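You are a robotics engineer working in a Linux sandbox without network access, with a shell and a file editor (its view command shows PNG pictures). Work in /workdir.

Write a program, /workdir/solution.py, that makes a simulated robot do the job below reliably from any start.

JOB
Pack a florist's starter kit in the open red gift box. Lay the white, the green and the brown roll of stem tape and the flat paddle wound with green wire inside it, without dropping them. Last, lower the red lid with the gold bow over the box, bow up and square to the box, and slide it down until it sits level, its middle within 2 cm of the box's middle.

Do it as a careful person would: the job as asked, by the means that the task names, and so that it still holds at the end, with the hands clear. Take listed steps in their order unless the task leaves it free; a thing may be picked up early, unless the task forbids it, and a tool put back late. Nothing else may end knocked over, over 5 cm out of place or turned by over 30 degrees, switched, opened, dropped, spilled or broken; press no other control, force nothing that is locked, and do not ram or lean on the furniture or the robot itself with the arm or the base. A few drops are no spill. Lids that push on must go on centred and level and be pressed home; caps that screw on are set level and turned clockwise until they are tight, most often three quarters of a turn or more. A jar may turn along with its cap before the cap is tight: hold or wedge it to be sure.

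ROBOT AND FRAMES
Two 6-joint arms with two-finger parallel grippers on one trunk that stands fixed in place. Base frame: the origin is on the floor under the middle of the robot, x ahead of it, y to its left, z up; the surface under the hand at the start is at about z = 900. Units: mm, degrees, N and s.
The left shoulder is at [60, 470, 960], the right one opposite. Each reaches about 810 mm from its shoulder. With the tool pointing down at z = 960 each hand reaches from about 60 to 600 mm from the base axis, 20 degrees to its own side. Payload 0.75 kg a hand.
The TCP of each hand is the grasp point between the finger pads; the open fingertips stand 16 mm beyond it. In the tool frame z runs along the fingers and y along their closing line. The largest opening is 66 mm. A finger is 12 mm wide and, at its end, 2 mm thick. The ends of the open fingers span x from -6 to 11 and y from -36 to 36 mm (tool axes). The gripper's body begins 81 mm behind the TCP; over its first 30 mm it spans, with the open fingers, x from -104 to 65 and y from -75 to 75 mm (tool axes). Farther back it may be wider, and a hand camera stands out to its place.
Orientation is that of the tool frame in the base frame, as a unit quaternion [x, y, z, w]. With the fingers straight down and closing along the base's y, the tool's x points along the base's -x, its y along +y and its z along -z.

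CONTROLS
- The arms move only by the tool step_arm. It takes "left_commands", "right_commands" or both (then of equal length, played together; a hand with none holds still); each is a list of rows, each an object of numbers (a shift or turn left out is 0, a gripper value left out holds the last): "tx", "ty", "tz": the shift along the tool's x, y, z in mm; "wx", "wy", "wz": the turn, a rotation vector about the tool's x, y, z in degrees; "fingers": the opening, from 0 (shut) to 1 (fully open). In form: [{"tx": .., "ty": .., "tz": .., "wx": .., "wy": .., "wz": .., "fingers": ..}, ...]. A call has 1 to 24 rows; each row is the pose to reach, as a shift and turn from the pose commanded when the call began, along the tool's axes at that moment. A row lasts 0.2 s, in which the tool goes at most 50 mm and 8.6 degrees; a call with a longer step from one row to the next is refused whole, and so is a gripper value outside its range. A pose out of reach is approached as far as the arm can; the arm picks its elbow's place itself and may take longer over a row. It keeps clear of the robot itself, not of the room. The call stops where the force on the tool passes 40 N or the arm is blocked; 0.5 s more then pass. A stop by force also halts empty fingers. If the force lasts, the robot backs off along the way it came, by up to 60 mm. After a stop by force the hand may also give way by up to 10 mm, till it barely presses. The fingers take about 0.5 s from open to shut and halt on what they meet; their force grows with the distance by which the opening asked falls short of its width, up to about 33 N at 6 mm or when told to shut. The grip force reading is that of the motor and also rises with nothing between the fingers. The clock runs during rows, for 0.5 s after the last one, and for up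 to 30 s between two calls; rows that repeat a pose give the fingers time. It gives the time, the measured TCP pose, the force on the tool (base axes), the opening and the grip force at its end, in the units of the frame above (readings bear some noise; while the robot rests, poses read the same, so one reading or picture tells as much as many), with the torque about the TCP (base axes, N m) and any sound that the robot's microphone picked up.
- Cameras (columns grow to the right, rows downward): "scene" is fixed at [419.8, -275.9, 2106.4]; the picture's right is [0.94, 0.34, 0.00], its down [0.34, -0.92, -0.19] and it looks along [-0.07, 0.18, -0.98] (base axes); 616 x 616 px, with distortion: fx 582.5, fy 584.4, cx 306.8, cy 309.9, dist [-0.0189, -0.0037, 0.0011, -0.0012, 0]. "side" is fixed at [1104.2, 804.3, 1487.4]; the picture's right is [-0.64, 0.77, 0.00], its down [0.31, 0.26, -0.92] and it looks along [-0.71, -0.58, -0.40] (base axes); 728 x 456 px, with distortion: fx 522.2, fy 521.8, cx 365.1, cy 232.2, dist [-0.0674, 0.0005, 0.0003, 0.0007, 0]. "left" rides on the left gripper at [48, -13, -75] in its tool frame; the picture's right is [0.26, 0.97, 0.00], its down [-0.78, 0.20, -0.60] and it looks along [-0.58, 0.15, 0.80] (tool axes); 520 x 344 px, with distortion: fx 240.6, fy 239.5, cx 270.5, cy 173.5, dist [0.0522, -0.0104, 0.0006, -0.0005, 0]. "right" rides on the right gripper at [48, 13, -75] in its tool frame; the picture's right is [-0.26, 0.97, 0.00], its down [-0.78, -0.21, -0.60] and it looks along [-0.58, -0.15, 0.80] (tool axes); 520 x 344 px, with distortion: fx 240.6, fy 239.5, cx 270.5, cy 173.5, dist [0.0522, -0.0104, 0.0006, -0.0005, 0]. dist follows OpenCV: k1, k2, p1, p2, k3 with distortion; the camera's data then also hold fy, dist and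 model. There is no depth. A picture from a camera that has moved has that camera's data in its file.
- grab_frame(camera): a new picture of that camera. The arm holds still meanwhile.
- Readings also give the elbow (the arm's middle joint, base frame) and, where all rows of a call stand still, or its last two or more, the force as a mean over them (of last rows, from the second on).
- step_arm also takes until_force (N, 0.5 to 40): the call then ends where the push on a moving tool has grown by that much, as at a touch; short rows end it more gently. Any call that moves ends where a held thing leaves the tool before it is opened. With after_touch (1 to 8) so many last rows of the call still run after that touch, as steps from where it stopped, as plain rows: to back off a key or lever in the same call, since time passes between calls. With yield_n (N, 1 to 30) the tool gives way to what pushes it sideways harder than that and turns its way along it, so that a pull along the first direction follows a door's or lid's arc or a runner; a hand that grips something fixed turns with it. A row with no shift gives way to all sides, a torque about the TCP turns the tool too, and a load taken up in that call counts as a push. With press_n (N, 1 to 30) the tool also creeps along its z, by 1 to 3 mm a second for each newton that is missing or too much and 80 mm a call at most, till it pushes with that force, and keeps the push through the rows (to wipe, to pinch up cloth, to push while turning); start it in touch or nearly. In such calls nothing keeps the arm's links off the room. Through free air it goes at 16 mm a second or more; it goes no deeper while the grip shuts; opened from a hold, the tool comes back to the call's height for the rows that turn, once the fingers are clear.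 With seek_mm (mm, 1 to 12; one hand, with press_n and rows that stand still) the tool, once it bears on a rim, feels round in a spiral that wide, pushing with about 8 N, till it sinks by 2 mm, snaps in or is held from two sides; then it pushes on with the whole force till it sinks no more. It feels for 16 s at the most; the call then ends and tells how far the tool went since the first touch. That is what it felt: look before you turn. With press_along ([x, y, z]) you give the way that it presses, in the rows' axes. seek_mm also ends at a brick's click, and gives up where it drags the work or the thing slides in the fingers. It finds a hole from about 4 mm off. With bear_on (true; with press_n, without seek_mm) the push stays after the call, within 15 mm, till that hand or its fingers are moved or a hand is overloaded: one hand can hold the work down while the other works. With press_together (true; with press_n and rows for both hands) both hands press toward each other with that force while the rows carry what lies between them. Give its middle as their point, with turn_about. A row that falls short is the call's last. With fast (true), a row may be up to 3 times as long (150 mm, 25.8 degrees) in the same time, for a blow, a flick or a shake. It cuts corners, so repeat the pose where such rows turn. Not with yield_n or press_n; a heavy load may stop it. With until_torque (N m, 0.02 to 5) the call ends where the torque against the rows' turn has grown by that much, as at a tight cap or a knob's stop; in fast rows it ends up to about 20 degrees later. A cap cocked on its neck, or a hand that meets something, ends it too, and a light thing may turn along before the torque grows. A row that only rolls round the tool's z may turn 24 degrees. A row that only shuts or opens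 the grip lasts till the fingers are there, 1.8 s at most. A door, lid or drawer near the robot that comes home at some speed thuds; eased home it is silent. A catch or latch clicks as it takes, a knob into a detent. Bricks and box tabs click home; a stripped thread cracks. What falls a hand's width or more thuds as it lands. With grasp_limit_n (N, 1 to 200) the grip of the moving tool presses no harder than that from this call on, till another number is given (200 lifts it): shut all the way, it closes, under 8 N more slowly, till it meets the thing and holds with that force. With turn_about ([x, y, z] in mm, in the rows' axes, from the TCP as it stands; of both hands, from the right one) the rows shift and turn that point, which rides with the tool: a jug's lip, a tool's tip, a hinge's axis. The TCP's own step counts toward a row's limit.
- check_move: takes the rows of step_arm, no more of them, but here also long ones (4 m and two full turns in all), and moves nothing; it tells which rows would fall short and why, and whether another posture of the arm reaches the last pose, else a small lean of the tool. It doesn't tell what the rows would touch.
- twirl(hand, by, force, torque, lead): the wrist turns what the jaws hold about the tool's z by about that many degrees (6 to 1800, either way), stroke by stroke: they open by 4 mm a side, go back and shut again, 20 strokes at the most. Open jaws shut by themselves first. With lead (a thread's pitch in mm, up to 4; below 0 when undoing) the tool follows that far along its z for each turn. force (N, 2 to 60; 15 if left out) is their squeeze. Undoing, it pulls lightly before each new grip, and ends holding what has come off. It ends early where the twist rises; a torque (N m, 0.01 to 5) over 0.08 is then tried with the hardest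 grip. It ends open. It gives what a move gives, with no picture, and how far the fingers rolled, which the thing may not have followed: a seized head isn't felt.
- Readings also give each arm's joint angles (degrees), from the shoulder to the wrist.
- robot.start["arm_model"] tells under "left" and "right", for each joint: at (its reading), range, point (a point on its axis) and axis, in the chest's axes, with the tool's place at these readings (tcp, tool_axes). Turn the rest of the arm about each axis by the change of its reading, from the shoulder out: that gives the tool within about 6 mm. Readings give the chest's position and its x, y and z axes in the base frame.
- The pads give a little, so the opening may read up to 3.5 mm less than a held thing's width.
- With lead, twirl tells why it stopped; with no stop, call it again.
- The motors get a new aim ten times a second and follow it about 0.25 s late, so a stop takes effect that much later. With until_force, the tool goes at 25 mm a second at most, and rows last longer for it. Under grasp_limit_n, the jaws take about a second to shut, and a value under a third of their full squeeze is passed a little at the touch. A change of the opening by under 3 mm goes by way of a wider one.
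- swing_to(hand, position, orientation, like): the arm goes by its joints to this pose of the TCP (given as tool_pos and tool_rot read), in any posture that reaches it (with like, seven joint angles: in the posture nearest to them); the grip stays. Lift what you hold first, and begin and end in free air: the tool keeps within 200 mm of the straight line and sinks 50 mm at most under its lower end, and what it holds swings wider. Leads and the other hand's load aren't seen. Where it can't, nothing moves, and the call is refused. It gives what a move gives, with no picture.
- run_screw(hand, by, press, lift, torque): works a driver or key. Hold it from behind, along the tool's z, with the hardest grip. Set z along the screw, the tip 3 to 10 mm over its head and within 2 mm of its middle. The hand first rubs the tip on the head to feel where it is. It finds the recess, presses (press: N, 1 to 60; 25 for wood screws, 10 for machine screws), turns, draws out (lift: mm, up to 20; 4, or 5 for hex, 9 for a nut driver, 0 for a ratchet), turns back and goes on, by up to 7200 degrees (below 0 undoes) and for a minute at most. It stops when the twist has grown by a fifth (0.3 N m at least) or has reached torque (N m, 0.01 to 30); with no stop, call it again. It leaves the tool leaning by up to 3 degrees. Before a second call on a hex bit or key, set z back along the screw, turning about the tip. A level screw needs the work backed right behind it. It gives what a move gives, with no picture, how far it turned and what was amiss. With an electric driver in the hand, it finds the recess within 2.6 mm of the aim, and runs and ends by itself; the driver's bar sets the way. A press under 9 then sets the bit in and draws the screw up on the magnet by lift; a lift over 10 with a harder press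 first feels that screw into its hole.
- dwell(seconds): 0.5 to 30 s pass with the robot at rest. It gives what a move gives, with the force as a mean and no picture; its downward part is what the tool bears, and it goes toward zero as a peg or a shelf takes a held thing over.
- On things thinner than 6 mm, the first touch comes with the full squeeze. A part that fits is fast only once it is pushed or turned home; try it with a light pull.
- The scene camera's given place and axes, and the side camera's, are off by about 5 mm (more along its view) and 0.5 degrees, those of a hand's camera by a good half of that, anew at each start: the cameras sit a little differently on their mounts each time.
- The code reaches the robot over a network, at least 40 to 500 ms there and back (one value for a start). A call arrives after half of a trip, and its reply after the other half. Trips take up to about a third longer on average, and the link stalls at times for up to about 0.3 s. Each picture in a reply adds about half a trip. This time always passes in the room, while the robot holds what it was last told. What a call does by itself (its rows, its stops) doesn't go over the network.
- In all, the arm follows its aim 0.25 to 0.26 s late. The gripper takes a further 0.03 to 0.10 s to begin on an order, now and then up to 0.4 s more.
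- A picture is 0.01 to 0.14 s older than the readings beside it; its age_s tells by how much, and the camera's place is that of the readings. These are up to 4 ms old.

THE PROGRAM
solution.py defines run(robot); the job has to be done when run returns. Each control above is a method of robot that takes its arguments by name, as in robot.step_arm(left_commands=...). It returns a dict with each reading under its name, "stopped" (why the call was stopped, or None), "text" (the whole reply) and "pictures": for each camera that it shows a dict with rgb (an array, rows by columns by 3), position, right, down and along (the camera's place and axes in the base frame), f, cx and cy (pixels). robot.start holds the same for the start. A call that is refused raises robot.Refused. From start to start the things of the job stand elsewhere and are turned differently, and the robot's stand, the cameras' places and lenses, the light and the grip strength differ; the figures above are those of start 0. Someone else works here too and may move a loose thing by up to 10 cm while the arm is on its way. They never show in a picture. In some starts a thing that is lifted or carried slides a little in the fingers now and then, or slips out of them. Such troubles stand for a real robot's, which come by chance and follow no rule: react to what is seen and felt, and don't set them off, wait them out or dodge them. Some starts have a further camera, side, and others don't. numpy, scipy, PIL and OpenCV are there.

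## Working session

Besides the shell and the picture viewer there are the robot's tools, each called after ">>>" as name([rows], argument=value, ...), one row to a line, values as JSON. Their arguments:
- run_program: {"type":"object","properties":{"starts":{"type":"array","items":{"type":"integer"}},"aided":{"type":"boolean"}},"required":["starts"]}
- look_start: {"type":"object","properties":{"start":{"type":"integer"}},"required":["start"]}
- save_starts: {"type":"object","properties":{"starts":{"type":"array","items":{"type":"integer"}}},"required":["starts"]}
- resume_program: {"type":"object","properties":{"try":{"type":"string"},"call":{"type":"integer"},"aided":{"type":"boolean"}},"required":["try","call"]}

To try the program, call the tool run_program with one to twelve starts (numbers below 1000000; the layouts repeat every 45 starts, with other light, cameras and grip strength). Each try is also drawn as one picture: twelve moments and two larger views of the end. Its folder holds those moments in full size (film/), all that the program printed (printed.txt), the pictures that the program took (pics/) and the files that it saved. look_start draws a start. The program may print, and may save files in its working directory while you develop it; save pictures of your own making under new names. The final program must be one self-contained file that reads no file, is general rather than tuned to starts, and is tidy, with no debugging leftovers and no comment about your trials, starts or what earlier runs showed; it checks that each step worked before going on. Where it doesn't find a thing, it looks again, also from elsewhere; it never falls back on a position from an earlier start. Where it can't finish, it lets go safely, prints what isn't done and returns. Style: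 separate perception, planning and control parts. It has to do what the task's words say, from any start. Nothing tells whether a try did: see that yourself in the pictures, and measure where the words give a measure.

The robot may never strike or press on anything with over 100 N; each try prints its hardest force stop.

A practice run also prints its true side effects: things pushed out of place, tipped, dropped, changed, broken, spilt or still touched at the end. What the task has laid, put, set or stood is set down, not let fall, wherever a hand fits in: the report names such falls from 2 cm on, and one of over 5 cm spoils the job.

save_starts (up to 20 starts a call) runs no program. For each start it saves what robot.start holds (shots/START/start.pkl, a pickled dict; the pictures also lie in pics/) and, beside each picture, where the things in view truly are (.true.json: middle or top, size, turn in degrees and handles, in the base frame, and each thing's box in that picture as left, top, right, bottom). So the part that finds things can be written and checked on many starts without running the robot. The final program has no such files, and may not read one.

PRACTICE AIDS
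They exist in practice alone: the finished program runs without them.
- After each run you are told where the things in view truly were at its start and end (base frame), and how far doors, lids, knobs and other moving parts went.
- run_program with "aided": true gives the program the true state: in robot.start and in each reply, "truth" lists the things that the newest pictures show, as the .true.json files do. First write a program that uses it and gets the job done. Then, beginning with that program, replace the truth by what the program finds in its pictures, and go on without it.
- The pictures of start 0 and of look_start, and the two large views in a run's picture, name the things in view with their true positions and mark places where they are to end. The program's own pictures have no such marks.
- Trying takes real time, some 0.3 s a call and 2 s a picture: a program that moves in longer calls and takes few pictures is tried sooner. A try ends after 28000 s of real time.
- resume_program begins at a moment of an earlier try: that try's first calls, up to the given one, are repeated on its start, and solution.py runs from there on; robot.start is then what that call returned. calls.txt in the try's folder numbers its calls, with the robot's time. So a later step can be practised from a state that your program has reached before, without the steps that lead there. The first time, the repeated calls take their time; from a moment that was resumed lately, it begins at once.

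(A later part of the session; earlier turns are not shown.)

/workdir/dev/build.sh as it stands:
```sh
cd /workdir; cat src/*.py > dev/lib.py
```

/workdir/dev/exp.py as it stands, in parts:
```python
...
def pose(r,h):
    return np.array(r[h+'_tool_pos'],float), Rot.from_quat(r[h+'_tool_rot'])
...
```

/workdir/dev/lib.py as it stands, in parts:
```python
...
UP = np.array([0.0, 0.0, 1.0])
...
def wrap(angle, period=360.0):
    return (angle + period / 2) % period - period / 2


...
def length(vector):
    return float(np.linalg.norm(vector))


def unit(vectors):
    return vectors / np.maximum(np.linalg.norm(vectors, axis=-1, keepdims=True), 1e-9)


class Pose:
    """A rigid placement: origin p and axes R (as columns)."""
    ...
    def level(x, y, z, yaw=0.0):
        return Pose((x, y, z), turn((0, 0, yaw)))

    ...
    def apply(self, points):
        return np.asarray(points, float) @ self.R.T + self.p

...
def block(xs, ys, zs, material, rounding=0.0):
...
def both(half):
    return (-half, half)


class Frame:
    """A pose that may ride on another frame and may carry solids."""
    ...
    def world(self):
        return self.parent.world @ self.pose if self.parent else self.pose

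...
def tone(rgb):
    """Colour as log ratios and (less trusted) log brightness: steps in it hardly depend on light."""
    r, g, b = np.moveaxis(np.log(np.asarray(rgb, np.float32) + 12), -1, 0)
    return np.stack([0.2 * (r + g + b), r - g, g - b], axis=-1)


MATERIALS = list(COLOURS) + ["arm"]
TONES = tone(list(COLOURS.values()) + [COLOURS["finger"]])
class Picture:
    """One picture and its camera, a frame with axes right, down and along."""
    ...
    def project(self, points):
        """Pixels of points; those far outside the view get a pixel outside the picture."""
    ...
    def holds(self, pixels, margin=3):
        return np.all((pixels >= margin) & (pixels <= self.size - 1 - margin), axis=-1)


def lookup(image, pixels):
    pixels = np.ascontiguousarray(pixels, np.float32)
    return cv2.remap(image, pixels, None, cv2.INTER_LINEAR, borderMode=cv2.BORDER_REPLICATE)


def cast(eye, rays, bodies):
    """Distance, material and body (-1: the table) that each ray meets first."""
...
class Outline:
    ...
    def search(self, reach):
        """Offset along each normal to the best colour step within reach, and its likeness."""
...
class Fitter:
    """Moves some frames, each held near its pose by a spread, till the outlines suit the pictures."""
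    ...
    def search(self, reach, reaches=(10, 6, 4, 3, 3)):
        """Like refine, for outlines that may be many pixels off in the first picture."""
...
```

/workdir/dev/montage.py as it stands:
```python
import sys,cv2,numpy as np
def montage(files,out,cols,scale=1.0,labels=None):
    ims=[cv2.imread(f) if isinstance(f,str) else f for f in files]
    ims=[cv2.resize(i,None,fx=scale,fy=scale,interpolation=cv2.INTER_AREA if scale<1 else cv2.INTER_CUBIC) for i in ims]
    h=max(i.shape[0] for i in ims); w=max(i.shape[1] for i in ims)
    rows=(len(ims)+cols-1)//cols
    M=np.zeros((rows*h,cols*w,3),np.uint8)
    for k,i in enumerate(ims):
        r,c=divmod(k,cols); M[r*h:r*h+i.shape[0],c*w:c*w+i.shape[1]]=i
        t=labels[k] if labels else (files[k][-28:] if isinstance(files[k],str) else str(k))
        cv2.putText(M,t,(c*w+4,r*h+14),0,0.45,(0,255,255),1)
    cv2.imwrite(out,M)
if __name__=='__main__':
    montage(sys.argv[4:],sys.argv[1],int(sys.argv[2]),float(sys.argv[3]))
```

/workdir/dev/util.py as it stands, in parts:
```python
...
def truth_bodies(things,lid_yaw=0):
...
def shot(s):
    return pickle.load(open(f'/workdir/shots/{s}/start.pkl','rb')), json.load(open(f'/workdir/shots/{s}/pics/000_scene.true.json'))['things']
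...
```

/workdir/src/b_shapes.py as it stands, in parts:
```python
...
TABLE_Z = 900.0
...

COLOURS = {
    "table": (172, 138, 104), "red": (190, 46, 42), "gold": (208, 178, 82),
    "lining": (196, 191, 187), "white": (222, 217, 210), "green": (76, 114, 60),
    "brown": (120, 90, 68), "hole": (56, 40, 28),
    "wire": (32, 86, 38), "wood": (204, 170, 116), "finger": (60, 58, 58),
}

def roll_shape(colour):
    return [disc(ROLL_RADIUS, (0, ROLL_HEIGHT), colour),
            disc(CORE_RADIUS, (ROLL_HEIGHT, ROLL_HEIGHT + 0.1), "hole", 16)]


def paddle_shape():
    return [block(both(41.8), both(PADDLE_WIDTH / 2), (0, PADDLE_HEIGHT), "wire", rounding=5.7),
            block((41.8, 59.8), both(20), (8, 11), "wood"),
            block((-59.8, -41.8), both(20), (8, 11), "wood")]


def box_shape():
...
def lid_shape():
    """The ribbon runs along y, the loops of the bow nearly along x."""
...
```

View /workdir/v/a.png

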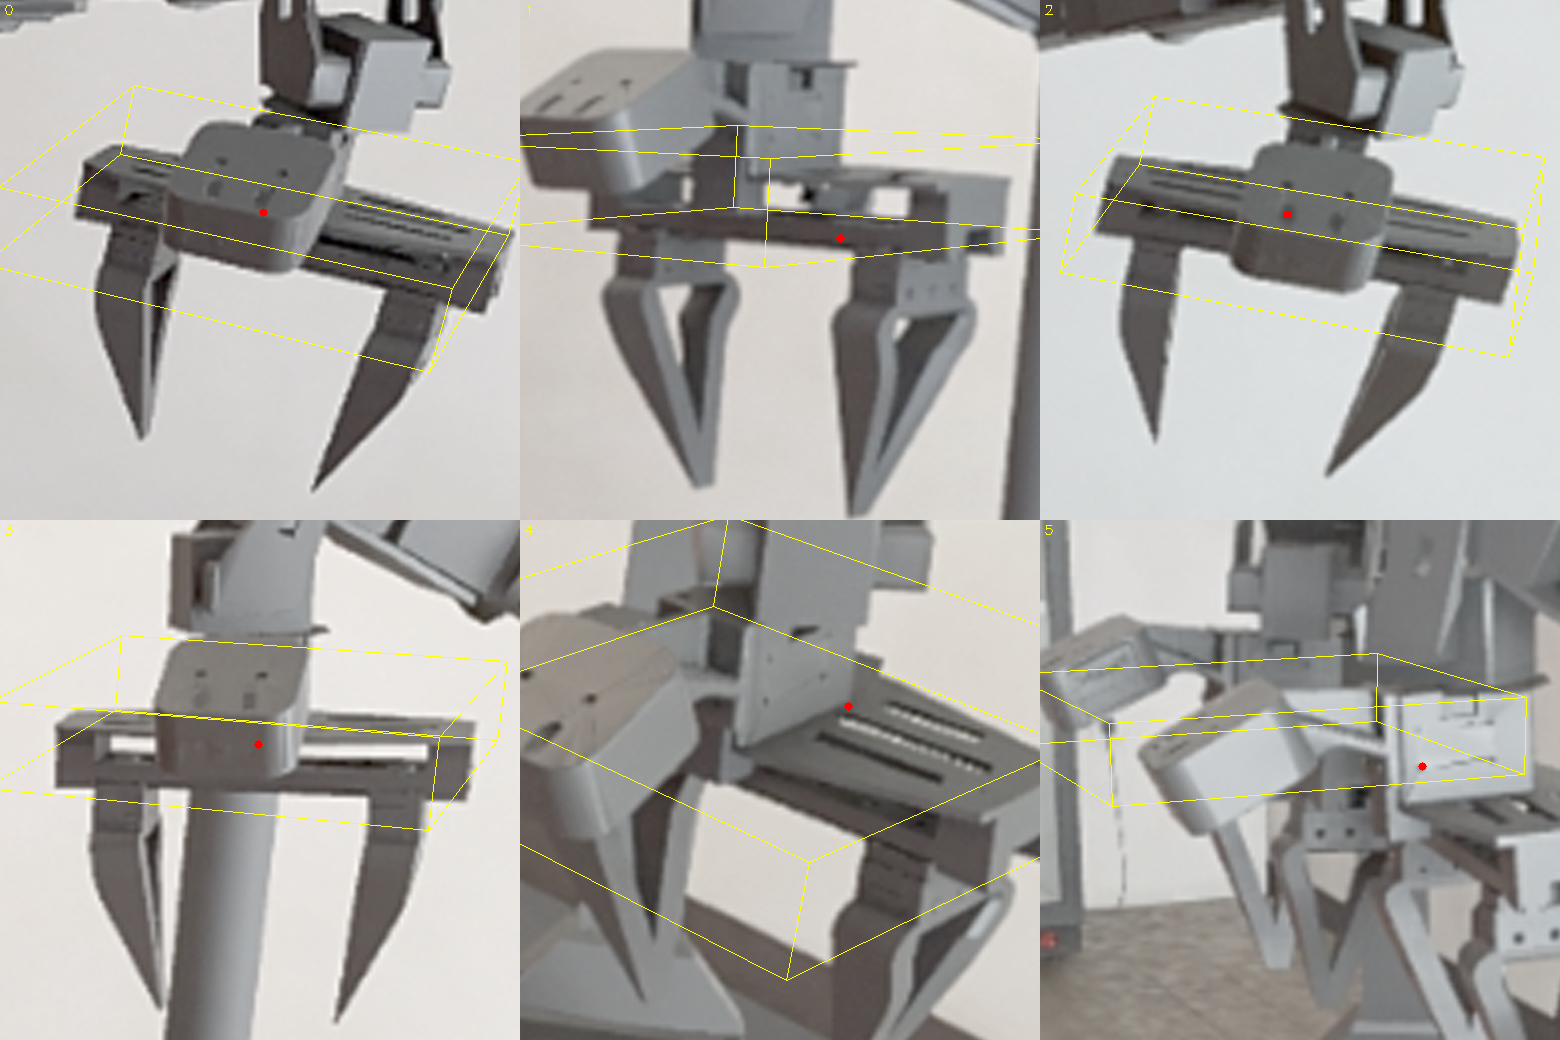

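```bash
cd /workdir; cat >> src/b_shapes.py <<'EOF'


def gripper_shape():
    """The rail, the block ahead of it, the camera's stalk and the wrist, in the tool's axes."""
    return [block((-22, 34), both(77), (-111, -80), "arm"),
            block((-104, 0), both(25), (-130, -80), "arm"),
            block((0, 65), both(30), (-115, -76), "arm"),
            block((-30, 50), both(32), (-215, -111), "arm")]


def link_shape(reach):
    return [block((-70, 40), both(36), (-35, reach + 30), "arm")]
EOF
cat > src/c2_locate.py <<'EOF'


class TopView:
    """The scene camera's picture redrawn as seen from straight above."""

    CELL = 2.5
    CORNER = np.array([160.0, -640.0])
    SHAPE = (340, 512)

    def __init__(self, picture):
        self.picture = picture
        self.cells = self.CORNER + self.CELL * np.moveaxis(np.indices(self.SHAPE), 0, -1)
        middle = self.at_height(TABLE_Z)[50:240, 100:400]
        self.cast_of_light = np.nanmedian(middle, axis=(0, 1)) - TONES[0]

    def at_height(self, z):
        pixels = self.picture.project(np.dstack([self.cells, np.full(self.SHAPE, z)]))
        return np.where(self.picture.holds(pixels, 0)[..., None], lookup(self.picture.tone, pixels), np.nan)

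    def resemblance(self, tones, material, widths=(0.17, 0.13, 0.13)):
        misfit = (tones - self.cast_of_light - TONES[material]) / widths
        return np.nan_to_num(1 / (1 + (misfit ** 2).sum(axis=-1))).astype(np.float32)

    def stencil(self, solids, yaw):
        """Which material lies in each cell under a shape, with a seam of table round it (else -1)."""
        half = int(max(length(c[:2]) for solid in solids for c in solid.corners) / self.CELL) + 4
        cells = self.CELL * (np.moveaxis(np.indices((2 * half + 1,) * 2), 0, -1) - half)
        rays = np.dstack([cells, np.full(cells.shape[:2], -1e5)]).reshape(-1, 3)
        body = Frame(Pose.level(0, 0, 0, yaw), solids=solids)
        material = cast(1e5 * UP, unit(rays), [body])[1].reshape(cells.shape[:2])
        return np.where(cv2.dilate(np.uint8(material > 0), np.ones((7, 7))), material, -1)

    def likely_poses(self, solids, yaws, z=TABLE_Z, count=4):
        """The level poses at which the colours of a shape suit the picture best."""
        top = np.median([solid.corners[:, 2].max() for solid in solids])
        tones, maps, scores = self.at_height(z + top), {}, []
        for yaw in yaws:
            stencil = self.stencil(solids, yaw)
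            materials, areas = np.unique(stencil[stencil >= 0], return_counts=True)
            score = 0
            for material, area in zip(materials, areas):
                if material not in maps:
                    maps[material] = self.resemblance(tones, material)
                kernel = np.float32(stencil == material) / np.sqrt(area) / np.sqrt(areas).sum()
                score = score + cv2.filter2D(maps[material], -1, kernel, borderType=cv2.BORDER_CONSTANT)
            scores.append(score)
        best = np.max(scores, axis=0)
        peaks = best * (best == cv2.dilate(best, np.ones((13, 13))))
        spots = zip(*np.unravel_index(np.argsort(-peaks, axis=None)[:count], self.SHAPE))
        return [Pose.level(*self.cells[spot], z, yaws[np.argmax([s[spot] for s in scores])]) for spot in spots]

    def bare_table(self):
        tones = self.at_height(TABLE_Z)
        bare = np.uint8(self.resemblance(tones, 0, (0.45, 0.085, 0.085)) > 0.5)
        bare = cv2.morphologyEx(cv2.medianBlur(bare, 5), cv2.MORPH_OPEN, np.ones((5, 5)))
        return bare > 0
EOF
sh dev/build.sh; cat > dev/t10.py <<'EOF'
from util import *
import time
SH=dict(lid=(lid_shape(),np.arange(0,180,10)),box=(box_shape(),np.arange(0,90,10)),paddle=(paddle_shape(),np.arange(0,180,12)),**{c:(roll_shape(c),[0]) for c in ('white','green','brown')})
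ims=[]
for s in range(30):
    d,t=shot(s); B=truth_bodies(t); pic=Picture(d['pictures']['scene']); t0=time.time(); tv=TopView(pic); out=''
    for n,(sol,yaws) in SH.items():
        c=tv.likely_poses(sol,yaws); e=[length(p.p-B[n].pose.p) for p in c]; k=int(np.argmin(e))
        out+=f' {n} {k if e[k]<25 else "X"} {e[k]:.0f}'+(f'/{wrap(c[k].yaw-B[n].pose.yaw,90 if n=="box" else 180):.0f}' if len(yaws)>1 else '')
    print(s,out,'%.1f'%(time.time()-t0))
    im=lookup(pic.rgb,pic.project(np.dstack([tv.cells,np.full(tv.SHAPE,900)])))[...,::-1].astype(np.uint8).copy()
    m=tv.bare_table(); im[m]=(im[m]*0.5+[0,100,0]).astype(np.uint8); ims.append(im[::-1,::-1].copy())
montage(ims,'/workdir/v/a.png',5,0.7)
EOF
python3 dev/t10.py
```

```text
0  lid X 249/-16 box X 300/-6 paddle X 132/58 white 0 7 green X 416 brown 0 4 5.8
1  lid X 241/-19 box 2 10/3 paddle X 113/13 white 0 7 green X 126 brown 0 7 6.0
2  lid X 436/38 box X 25/4 paddle X 128/46 white 0 9 green X 439 brown 0 10 5.7
3  lid X 526/-43 box 0 22/6 paddle X 404/28 white 0 5 green X 111 brown 0 1 5.7
4  lid X 574/32 box X 39/0 paddle X 321/84 white 0 12 green X 338 brown 0 13 5.6
5  lid X 221/-34 box 1 14/-9 paddle X 152/-57 white 0 12 green X 544 brown 0 10 5.8
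6  lid X 205/-75 box 0 18/4 paddle X 473/-5 white 0 3 green X 90 brown 0 6 5.8
7  lid X 238/-47 box 1 13/10 paddle X 319/-16 white 0 7 green 0 7 brown 0 9 5.7
8  lid X 360/51 box X 292/40 paddle X 134/32 white 0 4 green 0 8 brown 0 11 5.5
9  lid X 229/-18 box X 32/-1 paddle X 376/61 white 0 6 green 0 7 brown 0 8 5.9
10  lid X 222/27 box X 25/0 paddle X 435/-55 white 0 18 green X 475 brown 0 15 5.5
11  lid X 216/-57 box 0 8/-2 paddle X 154/88 white 0 11 green 0 15 brown 0 14 5.0
12  lid X 224/-23 box X 297/-17 paddle X 158/-35 white 0 3 green X 445 brown 0 2 5.5
13  lid 3 9/1 box X 38/31 paddle X 383/-47 white 0 11 green 0 13 brown X 286 5.1
14  lid X 449/20 box 0 17/10 paddle X 259/-38 white 0 3 green X 358 brown 0 2 5.2
15  lid X 240/59 box 0 16/0 paddle X 302/43 white 0 11 green 0 10 brown 0 13 5.4
16  lid X 231/-17 box X 357/-19 paddle X 152/23 white 0 7 green X 511 brown 0 6 5.4
17  lid X 486/34 box 0 23/-20 paddle X 152/-27 white 0 12 green X 346 brown 0 10 5.7
18  lid X 236/-49 box 2 21/20 paddle X 107/-89 white 0 3 green X 503 brown 0 4 5.3
19  lid X 211/-4 box X 26/15 paddle X 385/-22 white 0 6 green 0 5 brown 0 6 5.2
20  lid X 434/-61 box 2 4/-5 paddle X 338/58 white 0 12 green 0 13 brown 0 11 5.2
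21  lid X 221/-73 box 0 15/-6 paddle X 458/46 white 0 7 green 0 2 brown 0 5 5.2
22  lid X 228/-33 box 2 16/6 paddle X 474/-34 white 0 4 green X 277 brown 0 5 5.1
23  lid 0 4/4 box 2 22/-8 paddle X 112/73 white 0 3 green X 468 brown 0 3 5.1
24  lid X 223/62 box 1 12/5 paddle X 364/-77 white 0 5 green 0 6 brown 0 7 5.3
25  lid 2 13/3 box 3 22/3 paddle X 117/-9 white 0 10 green X 697 brown 0 9 5.4
26  lid X 234/61 box 2 20/0 paddle X 177/32 white 0 6 green X 128 brown 0 11 5.7
27  lid 0 3/2 box 1 13/1 paddle X 166/69 white 0 1 green X 380 brown 0 1 5.2
28  lid X 231/22 box X 33/-22 paddle X 310/-59 white 0 7 green 0 6 brown 0 4 5.4
29  lid X 215/52 box 3 14/6 paddle X 125/-48 white 0 2 green X 327 brown 0 2 5.4
```

View /workdir/v/a.png

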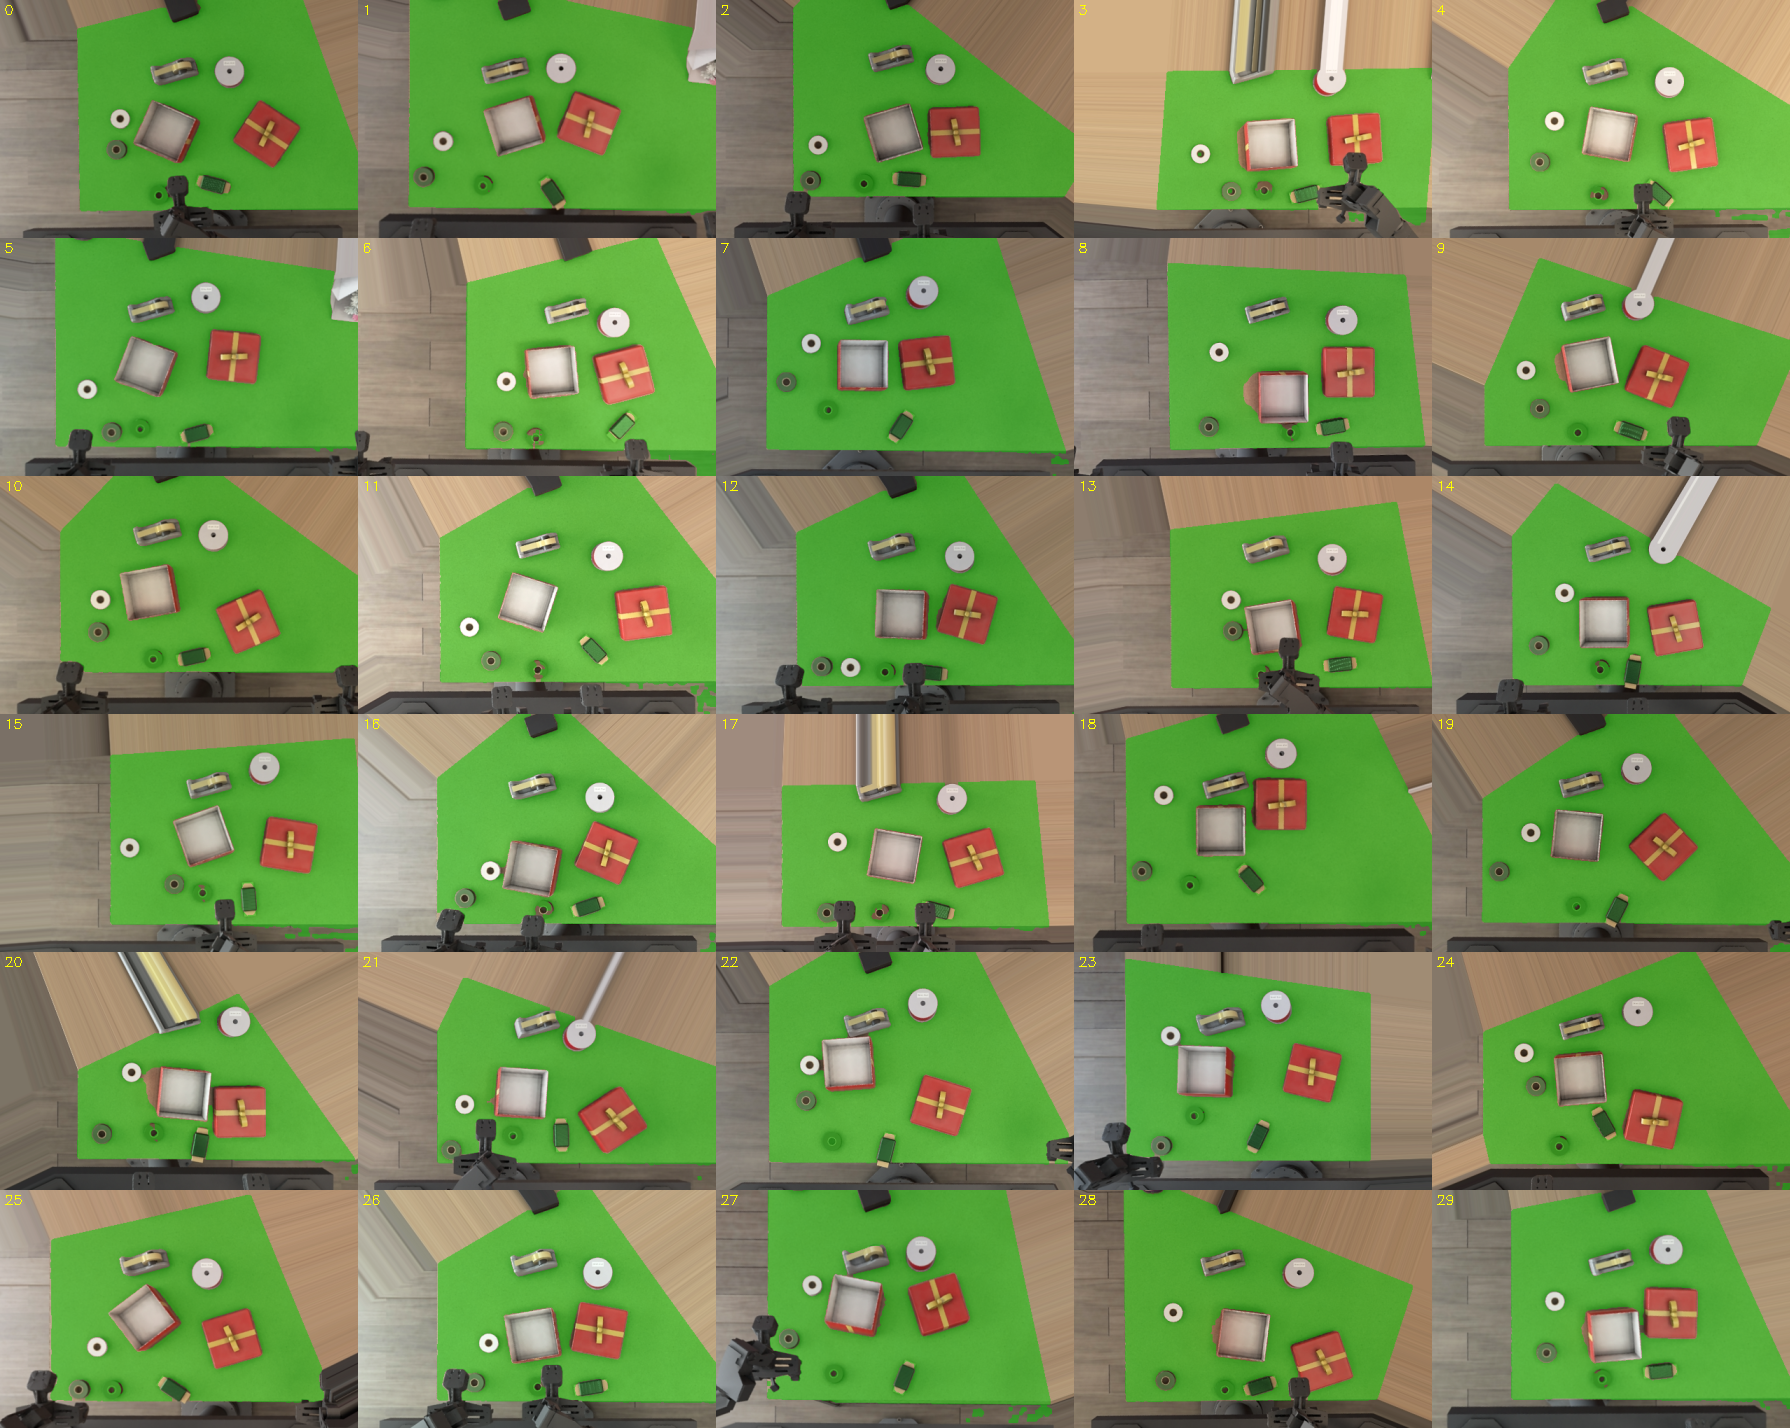

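```bash
cd /workdir; cat > dev/t11.py <<'EOF'
from util import *
acc={m:[] for m in MATERIALS}; cams={}
for s in range(30):
    d,t=shot(s); B=truth_bodies(t); pic=Picture(d['pictures']['scene'])
    f=Fitter([pic],B.values(),B.values(),{pic.camera:[5,5,5,.5,.5,.5]}).search(12); cams[s]=pic.camera.pose
    tv=TopView(pic); H,W=pic.rgb.shape[:2]
    px=np.moveaxis(np.indices((W,H)),0,-1).transpose(1,0,2).reshape(-1,2)
    near=np.zeros(len(px),bool)
    for b in B.values(): near|=np.linalg.norm(px-pic.project(b.pose.p),axis=1)<(110 if b.name in('box','lid') else 50)*pic.focal[0]/900
    mat=np.zeros(len(px),int); mat[near]=cast(pic.camera.world.p,pic.rays(px[near]),list(B.values()))[1]; mat=mat.reshape(H,W)
    for i,m in enumerate(MATERIALS):
        k=cv2.erode(np.uint8(mat==i),np.ones((3,3)))>0
        if k.sum()>3 and i: acc[m].append(np.median(pic.tone[k],axis=0)-tv.cast_of_light)
pickle.dump(cams,open('/workdir/dev/cams.pkl','wb'))
for i,m in enumerate(MATERIALS):
    if acc[m]:
        a=np.array(acc[m]); mu=np.median(a,0); L=mu[0]/0.6; g=L-(mu[1]-mu[2])/3
        print(m.ljust(7),len(a),'nom',TONES[i],'med',mu,'min',a.min(0),'max',a.max(0),'rgb',np.exp([g+mu[1],g,g-mu[2]])-12)
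EOF
python3 dev/t11.py
```

```text
red     30 nom [2.67 1.25 0.07] med [2.81 0.84 0.14] min [2.71 0.65 0.13] max [2.91 1.02 0.15] rgb [185.38  72.9   61.85]
gold    30 nom [3.04 0.15 0.7 ] med [3.03 0.19 0.61] min [2.99 0.17 0.45] max [3.07 0.22 0.68] rgb [205.96 167.55  85.34]
lining  30 nom [3.19 0.02 0.02] med [3.1  0.09 0.11] min [3.03 0.06 0.08] max [3.14 0.12 0.12] rgb [180.65 163.44 145.82]
white   30 nom [3.26 0.02 0.03] med [3.26 0.05 0.09] min [3.2  0.03 0.04] max [3.3  0.08 0.11] rgb [231.61 218.7  198.98]
green   30 nom [ 2.72 -0.36  0.56] med [ 2.79 -0.2   0.43] min [ 2.72 -0.25  0.35] max [ 2.88 -0.13  0.47] rgb [ 94.08 117.2   72.41]
brown   30 nom [2.78 0.26 0.24] med [2.76 0.25 0.25] min [2.68 0.23 0.22] max [2.84 0.28 0.27] rgb [115.77  87.64  65.7 ]
hole    30 nom [2.37 0.27 0.26] med [2.49 0.21 0.28] min [2.31 0.19 0.25] max [2.58 0.25 0.32] rgb [67.49 52.32 36.82]
wire    30 nom [ 2.46 -0.8   0.67] med [ 2.56 -0.49  0.61] min [ 2.42 -0.55  0.56] max [ 2.82 -0.4   0.64] rgb [51.2  91.63 44.1 ]
wood    30 nom [3.09 0.17 0.35] med [3.03 0.2  0.36] min [2.94 0.17 0.33] max [3.09 0.21 0.37] rgb [189.41 153.37 103.47]
```

```bash
cd /workdir; python3 - <<'EOF'
import re
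p='src/b_shapes.py'; s=open(p).read()
a=s.index('COLOURS = {'); b=s.index('}',a)+1
s=s[:a]+'''COLOURS = {
    "table": (172, 138, 104), "red": (186, 70, 60), "gold": (206, 168, 85),
    "lining": (184, 169, 153), "white": (230, 218, 200), "green": (92, 116, 71),
    "brown": (116, 88, 66), "hole": (64, 49, 35),
    "wire": (49, 90, 43), "wood": (192, 156, 105), "finger": (60, 58, 58),
}'''+s[b:]
open(p,'w').write(s)
p='src/c2_locate.py'; s=open(p).read()
s=s.replace('''    def resemblance(self, tones, material, widths=(0.17, 0.13, 0.13)):
        misfit = (tones - self.cast_of_light - TONES[material]) / widths
''','''    def resemblance(self, tones, material, slack=(1.4, 1, 1)):
        width = 0.085 + 0.25 * length(TONES[material] - TONES[0])
        misfit = (tones - self.cast_of_light - TONES[material]) / slack / width
''').replace("self.resemblance(tones, 0, (0.45, 0.085, 0.085))","self.resemblance(tones, 0, (5, 1, 1))")
s=s.replace('''        half = int(max(length(c[:2]) for solid in solids for c in solid.corners) / self.CELL) + 4
        cells = self.CELL * (np.moveaxis(np.indices((2 * half + 1,) * 2), 0, -1) - half)
        rays = np.dstack([cells, np.full(cells.shape[:2], -1e5)]).reshape(-1, 3)
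        body = Frame(Pose.level(0, 0, 0, yaw), solids=solids)
        material = cast(1e5 * UP, unit(rays), [body])[1].reshape(cells.shape[:2])
        return np.where(cv2.dilate(np.uint8(material > 0), np.ones((7, 7))), material, -1)
''','''        half = int(max(length(c[:2]) for solid in solids for c in solid.corners) / self.CELL) + 4
        stencil = np.zeros((2 * half + 1,) * 2, np.uint8)
        for solid in sorted(solids, key=lambda solid: solid.corners[:, 2].max()):
            corners = Pose.level(0, 0, 0, yaw).apply(solid.corners)[:, 1::-1] / self.CELL + half
            cv2.fillConvexPoly(stencil, cv2.convexHull(np.int32(16 * corners)),
                               MATERIALS.index(solid.material), shift=4)
        return np.where(cv2.dilate(stencil, np.ones((7, 7))), np.int8(stencil), -1)
''')
open(p,'w').write(s)
EOF
sh dev/build.sh; python3 dev/t10.py
```

```text
0  lid 0 5/4 box X 411/24 paddle 0 5/-2 white 0 7 green 0 6 brown 0 6 4.3
1  lid 0 3/1 box 0 17/-17 paddle 0 8/1 white 0 7 green 0 7 brown 0 7 3.9
2  lid 0 10/-2 box 2 25/-16 paddle 0 11/-2 white 0 9 green 0 8 brown 0 13 3.9
3  lid 0 9/-3 box 0 17/-4 paddle 0 11/28 white 0 5 green 0 3 brown 0 4 3.8
4  lid 0 16/2 box X 36/10 paddle 0 12/-12 white 0 12 green 0 11 brown 0 16 3.9
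5  lid 0 6/-4 box 2 25/21 paddle 0 10/3 white 0 12 green 0 11 brown 0 15 3.7
6  lid 0 13/5 box 1 16/-6 paddle 0 8/-5 white 0 3 green 0 3 brown 0 4 3.6
7  lid 0 8/3 box 0 7/0 paddle 0 9/-4 white 0 7 green 0 7 brown 0 10 3.5
8  lid 0 6/1 box 3 20/0 paddle 0 11/-4 white 0 6 green 0 8 brown 0 11 3.6
9  lid 0 7/2 box 0 24/-11 paddle 0 7/1 white 0 6 green 0 7 brown 0 8 3.5
10  lid 0 13/-3 box X 29/-10 paddle 0 13/5 white 0 18 green 0 18 brown 0 17 3.6
11  lid 0 12/3 box 0 7/18 paddle 0 12/4 white 0 11 green 0 13 brown 0 13 3.4
12  lid 0 2/-3 box X 426/3 paddle 0 23/-47 white 0 5 green 0 3 brown 0 0 3.0
13  lid 0 8/1 box 0 14/-9 paddle 0 10/1 white 0 11 green 0 13 brown 0 6 3.5
14  lid 0 6/0 box 0 16/0 paddle 0 4/-2 white 0 3 green 0 2 brown 0 4 3.9
15  lid 0 12/-1 box 0 18/-20 paddle 0 11/-5 white 0 11 green 0 10 brown 0 13 3.9
16  lid 0 9/3 box X 396/11 paddle 0 7/-1 white 0 7 green 0 6 brown 1 8 3.7
17  lid 0 9/4 box 0 15/10 paddle 0 15/-51 white 0 12 green 0 12 brown 0 10 3.9
18  lid 0 7/1 box 0 6/0 paddle 0 4/7 white 0 3 green 0 2 brown 0 4 4.0
19  lid 0 5/-4 box 0 6/5 paddle 0 6/-10 white 0 6 green 0 5 brown 0 7 3.4
20  lid 0 7/-1 box 0 4/5 paddle 0 9/-2 white 0 13 green 0 13 brown 0 9 3.0
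21  lid 0 3/-3 box 0 9/4 paddle 0 4/-2 white 0 7 green 0 2 brown 0 5 3.0
22  lid 0 11/-3 box 0 11/-4 paddle 0 6/2 white 0 4 green 0 5 brown 0 3 3.8
23  lid 0 4/4 box 1 16/2 paddle 0 5/1 white 0 3 green 0 4 brown 0 3 3.4
24  lid 0 12/2 box 0 11/-5 paddle 0 9/-5 white 0 5 green 0 6 brown 0 7 3.9
25  lid 0 11/3 box X 389/-37 paddle 0 12/3 white 0 10 green 0 10 brown 0 10 4.0
26  lid 0 8/1 box 3 19/-10 paddle 0 9/-4 white 0 6 green 0 5 brown 0 13 4.1
27  lid 0 2/2 box 0 15/11 paddle 0 3/-3 white 0 1 green 0 1 brown 0 4 3.7
28  lid 0 2/2 box 0 24/8 paddle 0 6/1 white 0 7 green 0 6 brown 0 4 3.4
29  lid 0 4/2 box 0 7/-4 paddle 0 1/0 white 0 2 green 0 1 brown 0 2 3.5
```

```bash
cd /workdir; cat > src/c2_locate.py <<'EOF'


def edge_field(tones):
    """Strength and direction of the edges in a picture, as two maps (the angle is doubled)."""
    tones = cv2.GaussianBlur(np.float32(tones), (0, 0), 1.0)
    gx, gy = np.gradient(tones, axis=(0, 1))
    power = (gx ** 2 + gy ** 2).sum(axis=-1) + 0.02 ** 2
    return [np.nan_to_num(part.sum(axis=-1) / power) for part in (gx ** 2 - gy ** 2, 2 * gx * gy)]


def correlate(image, kernel):
    return cv2.filter2D(np.float32(image), -1, np.float32(kernel), borderType=cv2.BORDER_CONSTANT)


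class TopView:
    """The scene camera's picture redrawn as seen from straight above."""

    CELL = 3.0
    CORNER = np.array([160.0, -640.0])
    SHAPE = (270, 427)

    def __init__(self, picture):
        self.picture = picture
        self.cells = self.CORNER + self.CELL * np.moveaxis(np.indices(self.SHAPE), 0, -1)
        middle = self.at_height(TABLE_Z)[40:200, 85:340]
        self.cast_of_light = np.nanmedian(middle, axis=(0, 1)) - TONES[0]

    def at_height(self, z):
        pixels = self.picture.project(np.dstack([self.cells, np.full(self.SHAPE, z)]))
        return np.where(self.picture.holds(pixels, 0)[..., None], lookup(self.picture.tone, pixels), np.nan)

    def resemblance(self, tones, material, slack=(1.4, 1, 1)):
        width = 0.085 + 0.25 * length(TONES[material] - TONES[0])
        misfit = (tones - self.cast_of_light - TONES[material]) / slack / width
        return np.nan_to_num(1 / (1 + (misfit ** 2).sum(axis=-1)))

    def stencil(self, solids, yaw):
        """The material in each cell of a shape seen from above."""
        half = int(max(length(c[:2]) for solid in solids for c in solid.corners) / self.CELL) + 4
        stencil = np.zeros((2 * half + 1,) * 2, np.uint8)
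        for solid in sorted(solids, key=lambda solid: solid.corners[:, 2].max()):
            corners = Pose.level(0, 0, 0, yaw).apply(solid.corners)[:, 1::-1] / self.CELL + half
            cv2.fillConvexPoly(stencil, cv2.convexHull(np.int32(16 * corners)),
                               MATERIALS.index(solid.material), shift=4)
        return stencil

    def likely_poses(self, solids, yaws, z=TABLE_Z, count=4):
        """The level poses at which the colours and edges of a shape suit the picture best."""
        tones = self.at_height(z + np.median([solid.corners[:, 2].max() for solid in solids]))
        edges, scores = edge_field(tones), []
        colours = {m: self.resemblance(tones, m) for m in {MATERIALS.index(s.material) for s in solids}}
        for yaw in yaws:
            stencil = self.stencil(solids, yaw)
            parts = {m: (stencil == m) / np.sqrt((stencil == m).sum() + 1) for m in colours}
            colour = sum(correlate(colours[m], part) for m, part in parts.items()) / sum(parts.values()).sum()
            due = edge_field(TONES[stencil])
            edge = sum(map(correlate, edges, due)) / np.hypot(*due).sum()
            scores.append(colour * np.maximum(edge, 0))
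        best = np.max(scores, axis=0)
        peaks = best * (best == cv2.dilate(best, np.ones((11, 11))))
        spots = zip(*np.unravel_index(np.argsort(-peaks, axis=None)[:count], self.SHAPE))
        return [Pose.level(*self.cells[spot], z, yaws[np.argmax([s[spot] for s in scores])]) for spot in spots]

    def bare_table(self):
        bare = np.uint8(self.resemblance(self.at_height(TABLE_Z), 0, (5, 1, 1)) > 0.5)
        return cv2.morphologyEx(cv2.medianBlur(bare, 5), cv2.MORPH_OPEN, np.ones((5, 5))) > 0
EOF
sh dev/build.sh; python3 dev/t10.py
```

```text
0  lid 0 4/4 box 0 1/4 paddle 0 3/-2 white 0 5 green 0 4 brown 0 2 3.7
1  lid 0 4/1 box 0 8/3 paddle 0 7/1 white 0 9 green 0 10 brown 0 9 3.6
2  lid 0 10/-2 box 0 9/4 paddle 0 9/-2 white 0 9 green 0 6 brown 0 8 3.6
3  lid 0 8/-3 box 0 7/-4 paddle 0 4/4 white 0 5 green 0 3 brown 0 3 3.6
4  lid 0 15/2 box 0 11/0 paddle 0 15/0 white 0 11 green 0 9 brown 0 9 3.7
5  lid 0 7/-4 box 0 10/1 paddle 0 9/3 white 0 11 green 0 13 brown 0 12 3.7
6  lid 0 7/-5 box 0 1/4 paddle 0 8/-5 white 0 4 green 0 2 brown 0 4 3.6
7  lid 0 9/3 box 0 10/0 paddle 0 8/-4 white 0 8 green 0 6 brown 0 7 3.3
8  lid 0 5/1 box 0 6/0 paddle 0 9/-4 white 0 6 green 0 10 brown 0 9 3.4
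9  lid 0 8/2 box 0 6/-1 paddle 0 9/1 white 0 6 green 0 7 brown 0 9 3.6
10  lid 0 13/-3 box 0 14/0 paddle 0 13/5 white 0 18 green 0 16 brown 0 13 3.6
11  lid 0 14/3 box 0 13/-2 paddle 0 13/4 white 0 13 green 0 15 brown 0 17 3.5
12  lid 0 3/-3 box 0 4/3 paddle 0 5/1 white 0 5 green 0 6 brown 0 3 3.6
13  lid 0 8/1 box 0 13/1 paddle 0 9/1 white 0 12 green 0 13 brown 3 11 3.7
14  lid 0 4/0 box 0 1/0 paddle 0 3/-2 white 0 3 green 0 3 brown 0 2 3.7
15  lid 0 10/-1 box 0 12/0 paddle 0 11/-5 white 0 10 green 0 11 brown 0 10 3.4
16  lid 0 8/3 box 0 4/1 paddle 0 7/-1 white 0 5 green 0 4 brown 0 5 3.4
17  lid 0 8/4 box 0 11/0 paddle 0 6/-3 white 0 12 green 0 10 brown 0 9 3.7
18  lid 0 9/1 box 0 7/0 paddle 0 7/-5 white 0 3 green 0 5 brown 0 6 3.7
19  lid 0 7/-4 box 0 4/-5 paddle 0 5/2 white 0 5 green 0 5 brown 0 7 3.8
20  lid 0 10/-1 box 0 15/-5 paddle 0 10/-2 white 0 12 green 0 13 brown 0 12 3.7
21  lid 0 5/-3 box 0 10/4 paddle 0 4/-2 white 0 6 green 0 3 brown 0 5 3.4
22  lid 0 8/-3 box 0 9/-4 paddle 0 8/2 white 0 4 green 0 6 brown 0 7 3.8
23  lid 0 5/4 box 0 1/2 paddle 0 3/1 white 0 4 green 0 2 brown 0 4 3.6
24  lid 0 6/2 box 0 4/5 paddle 0 9/-5 white 0 6 green 0 6 brown 0 5 3.7
25  lid 0 10/3 box 0 9/3 paddle 0 9/3 white 0 9 green 0 9 brown 0 9 3.6
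26  lid 0 6/1 box 0 7/0 paddle 0 7/-4 white 0 6 green 0 3 brown 0 6 3.6
27  lid 0 3/2 box 0 1/1 paddle 0 2/-3 white 0 3 green 0 0 brown 0 1 3.7
28  lid 0 3/2 box 0 4/-2 paddle 0 4/1 white 0 7 green 0 5 brown 0 3 3.7
29  lid 0 5/2 box 0 5/6 paddle 0 2/0 white 0 2 green 0 1 brown 0 5 3.6
```

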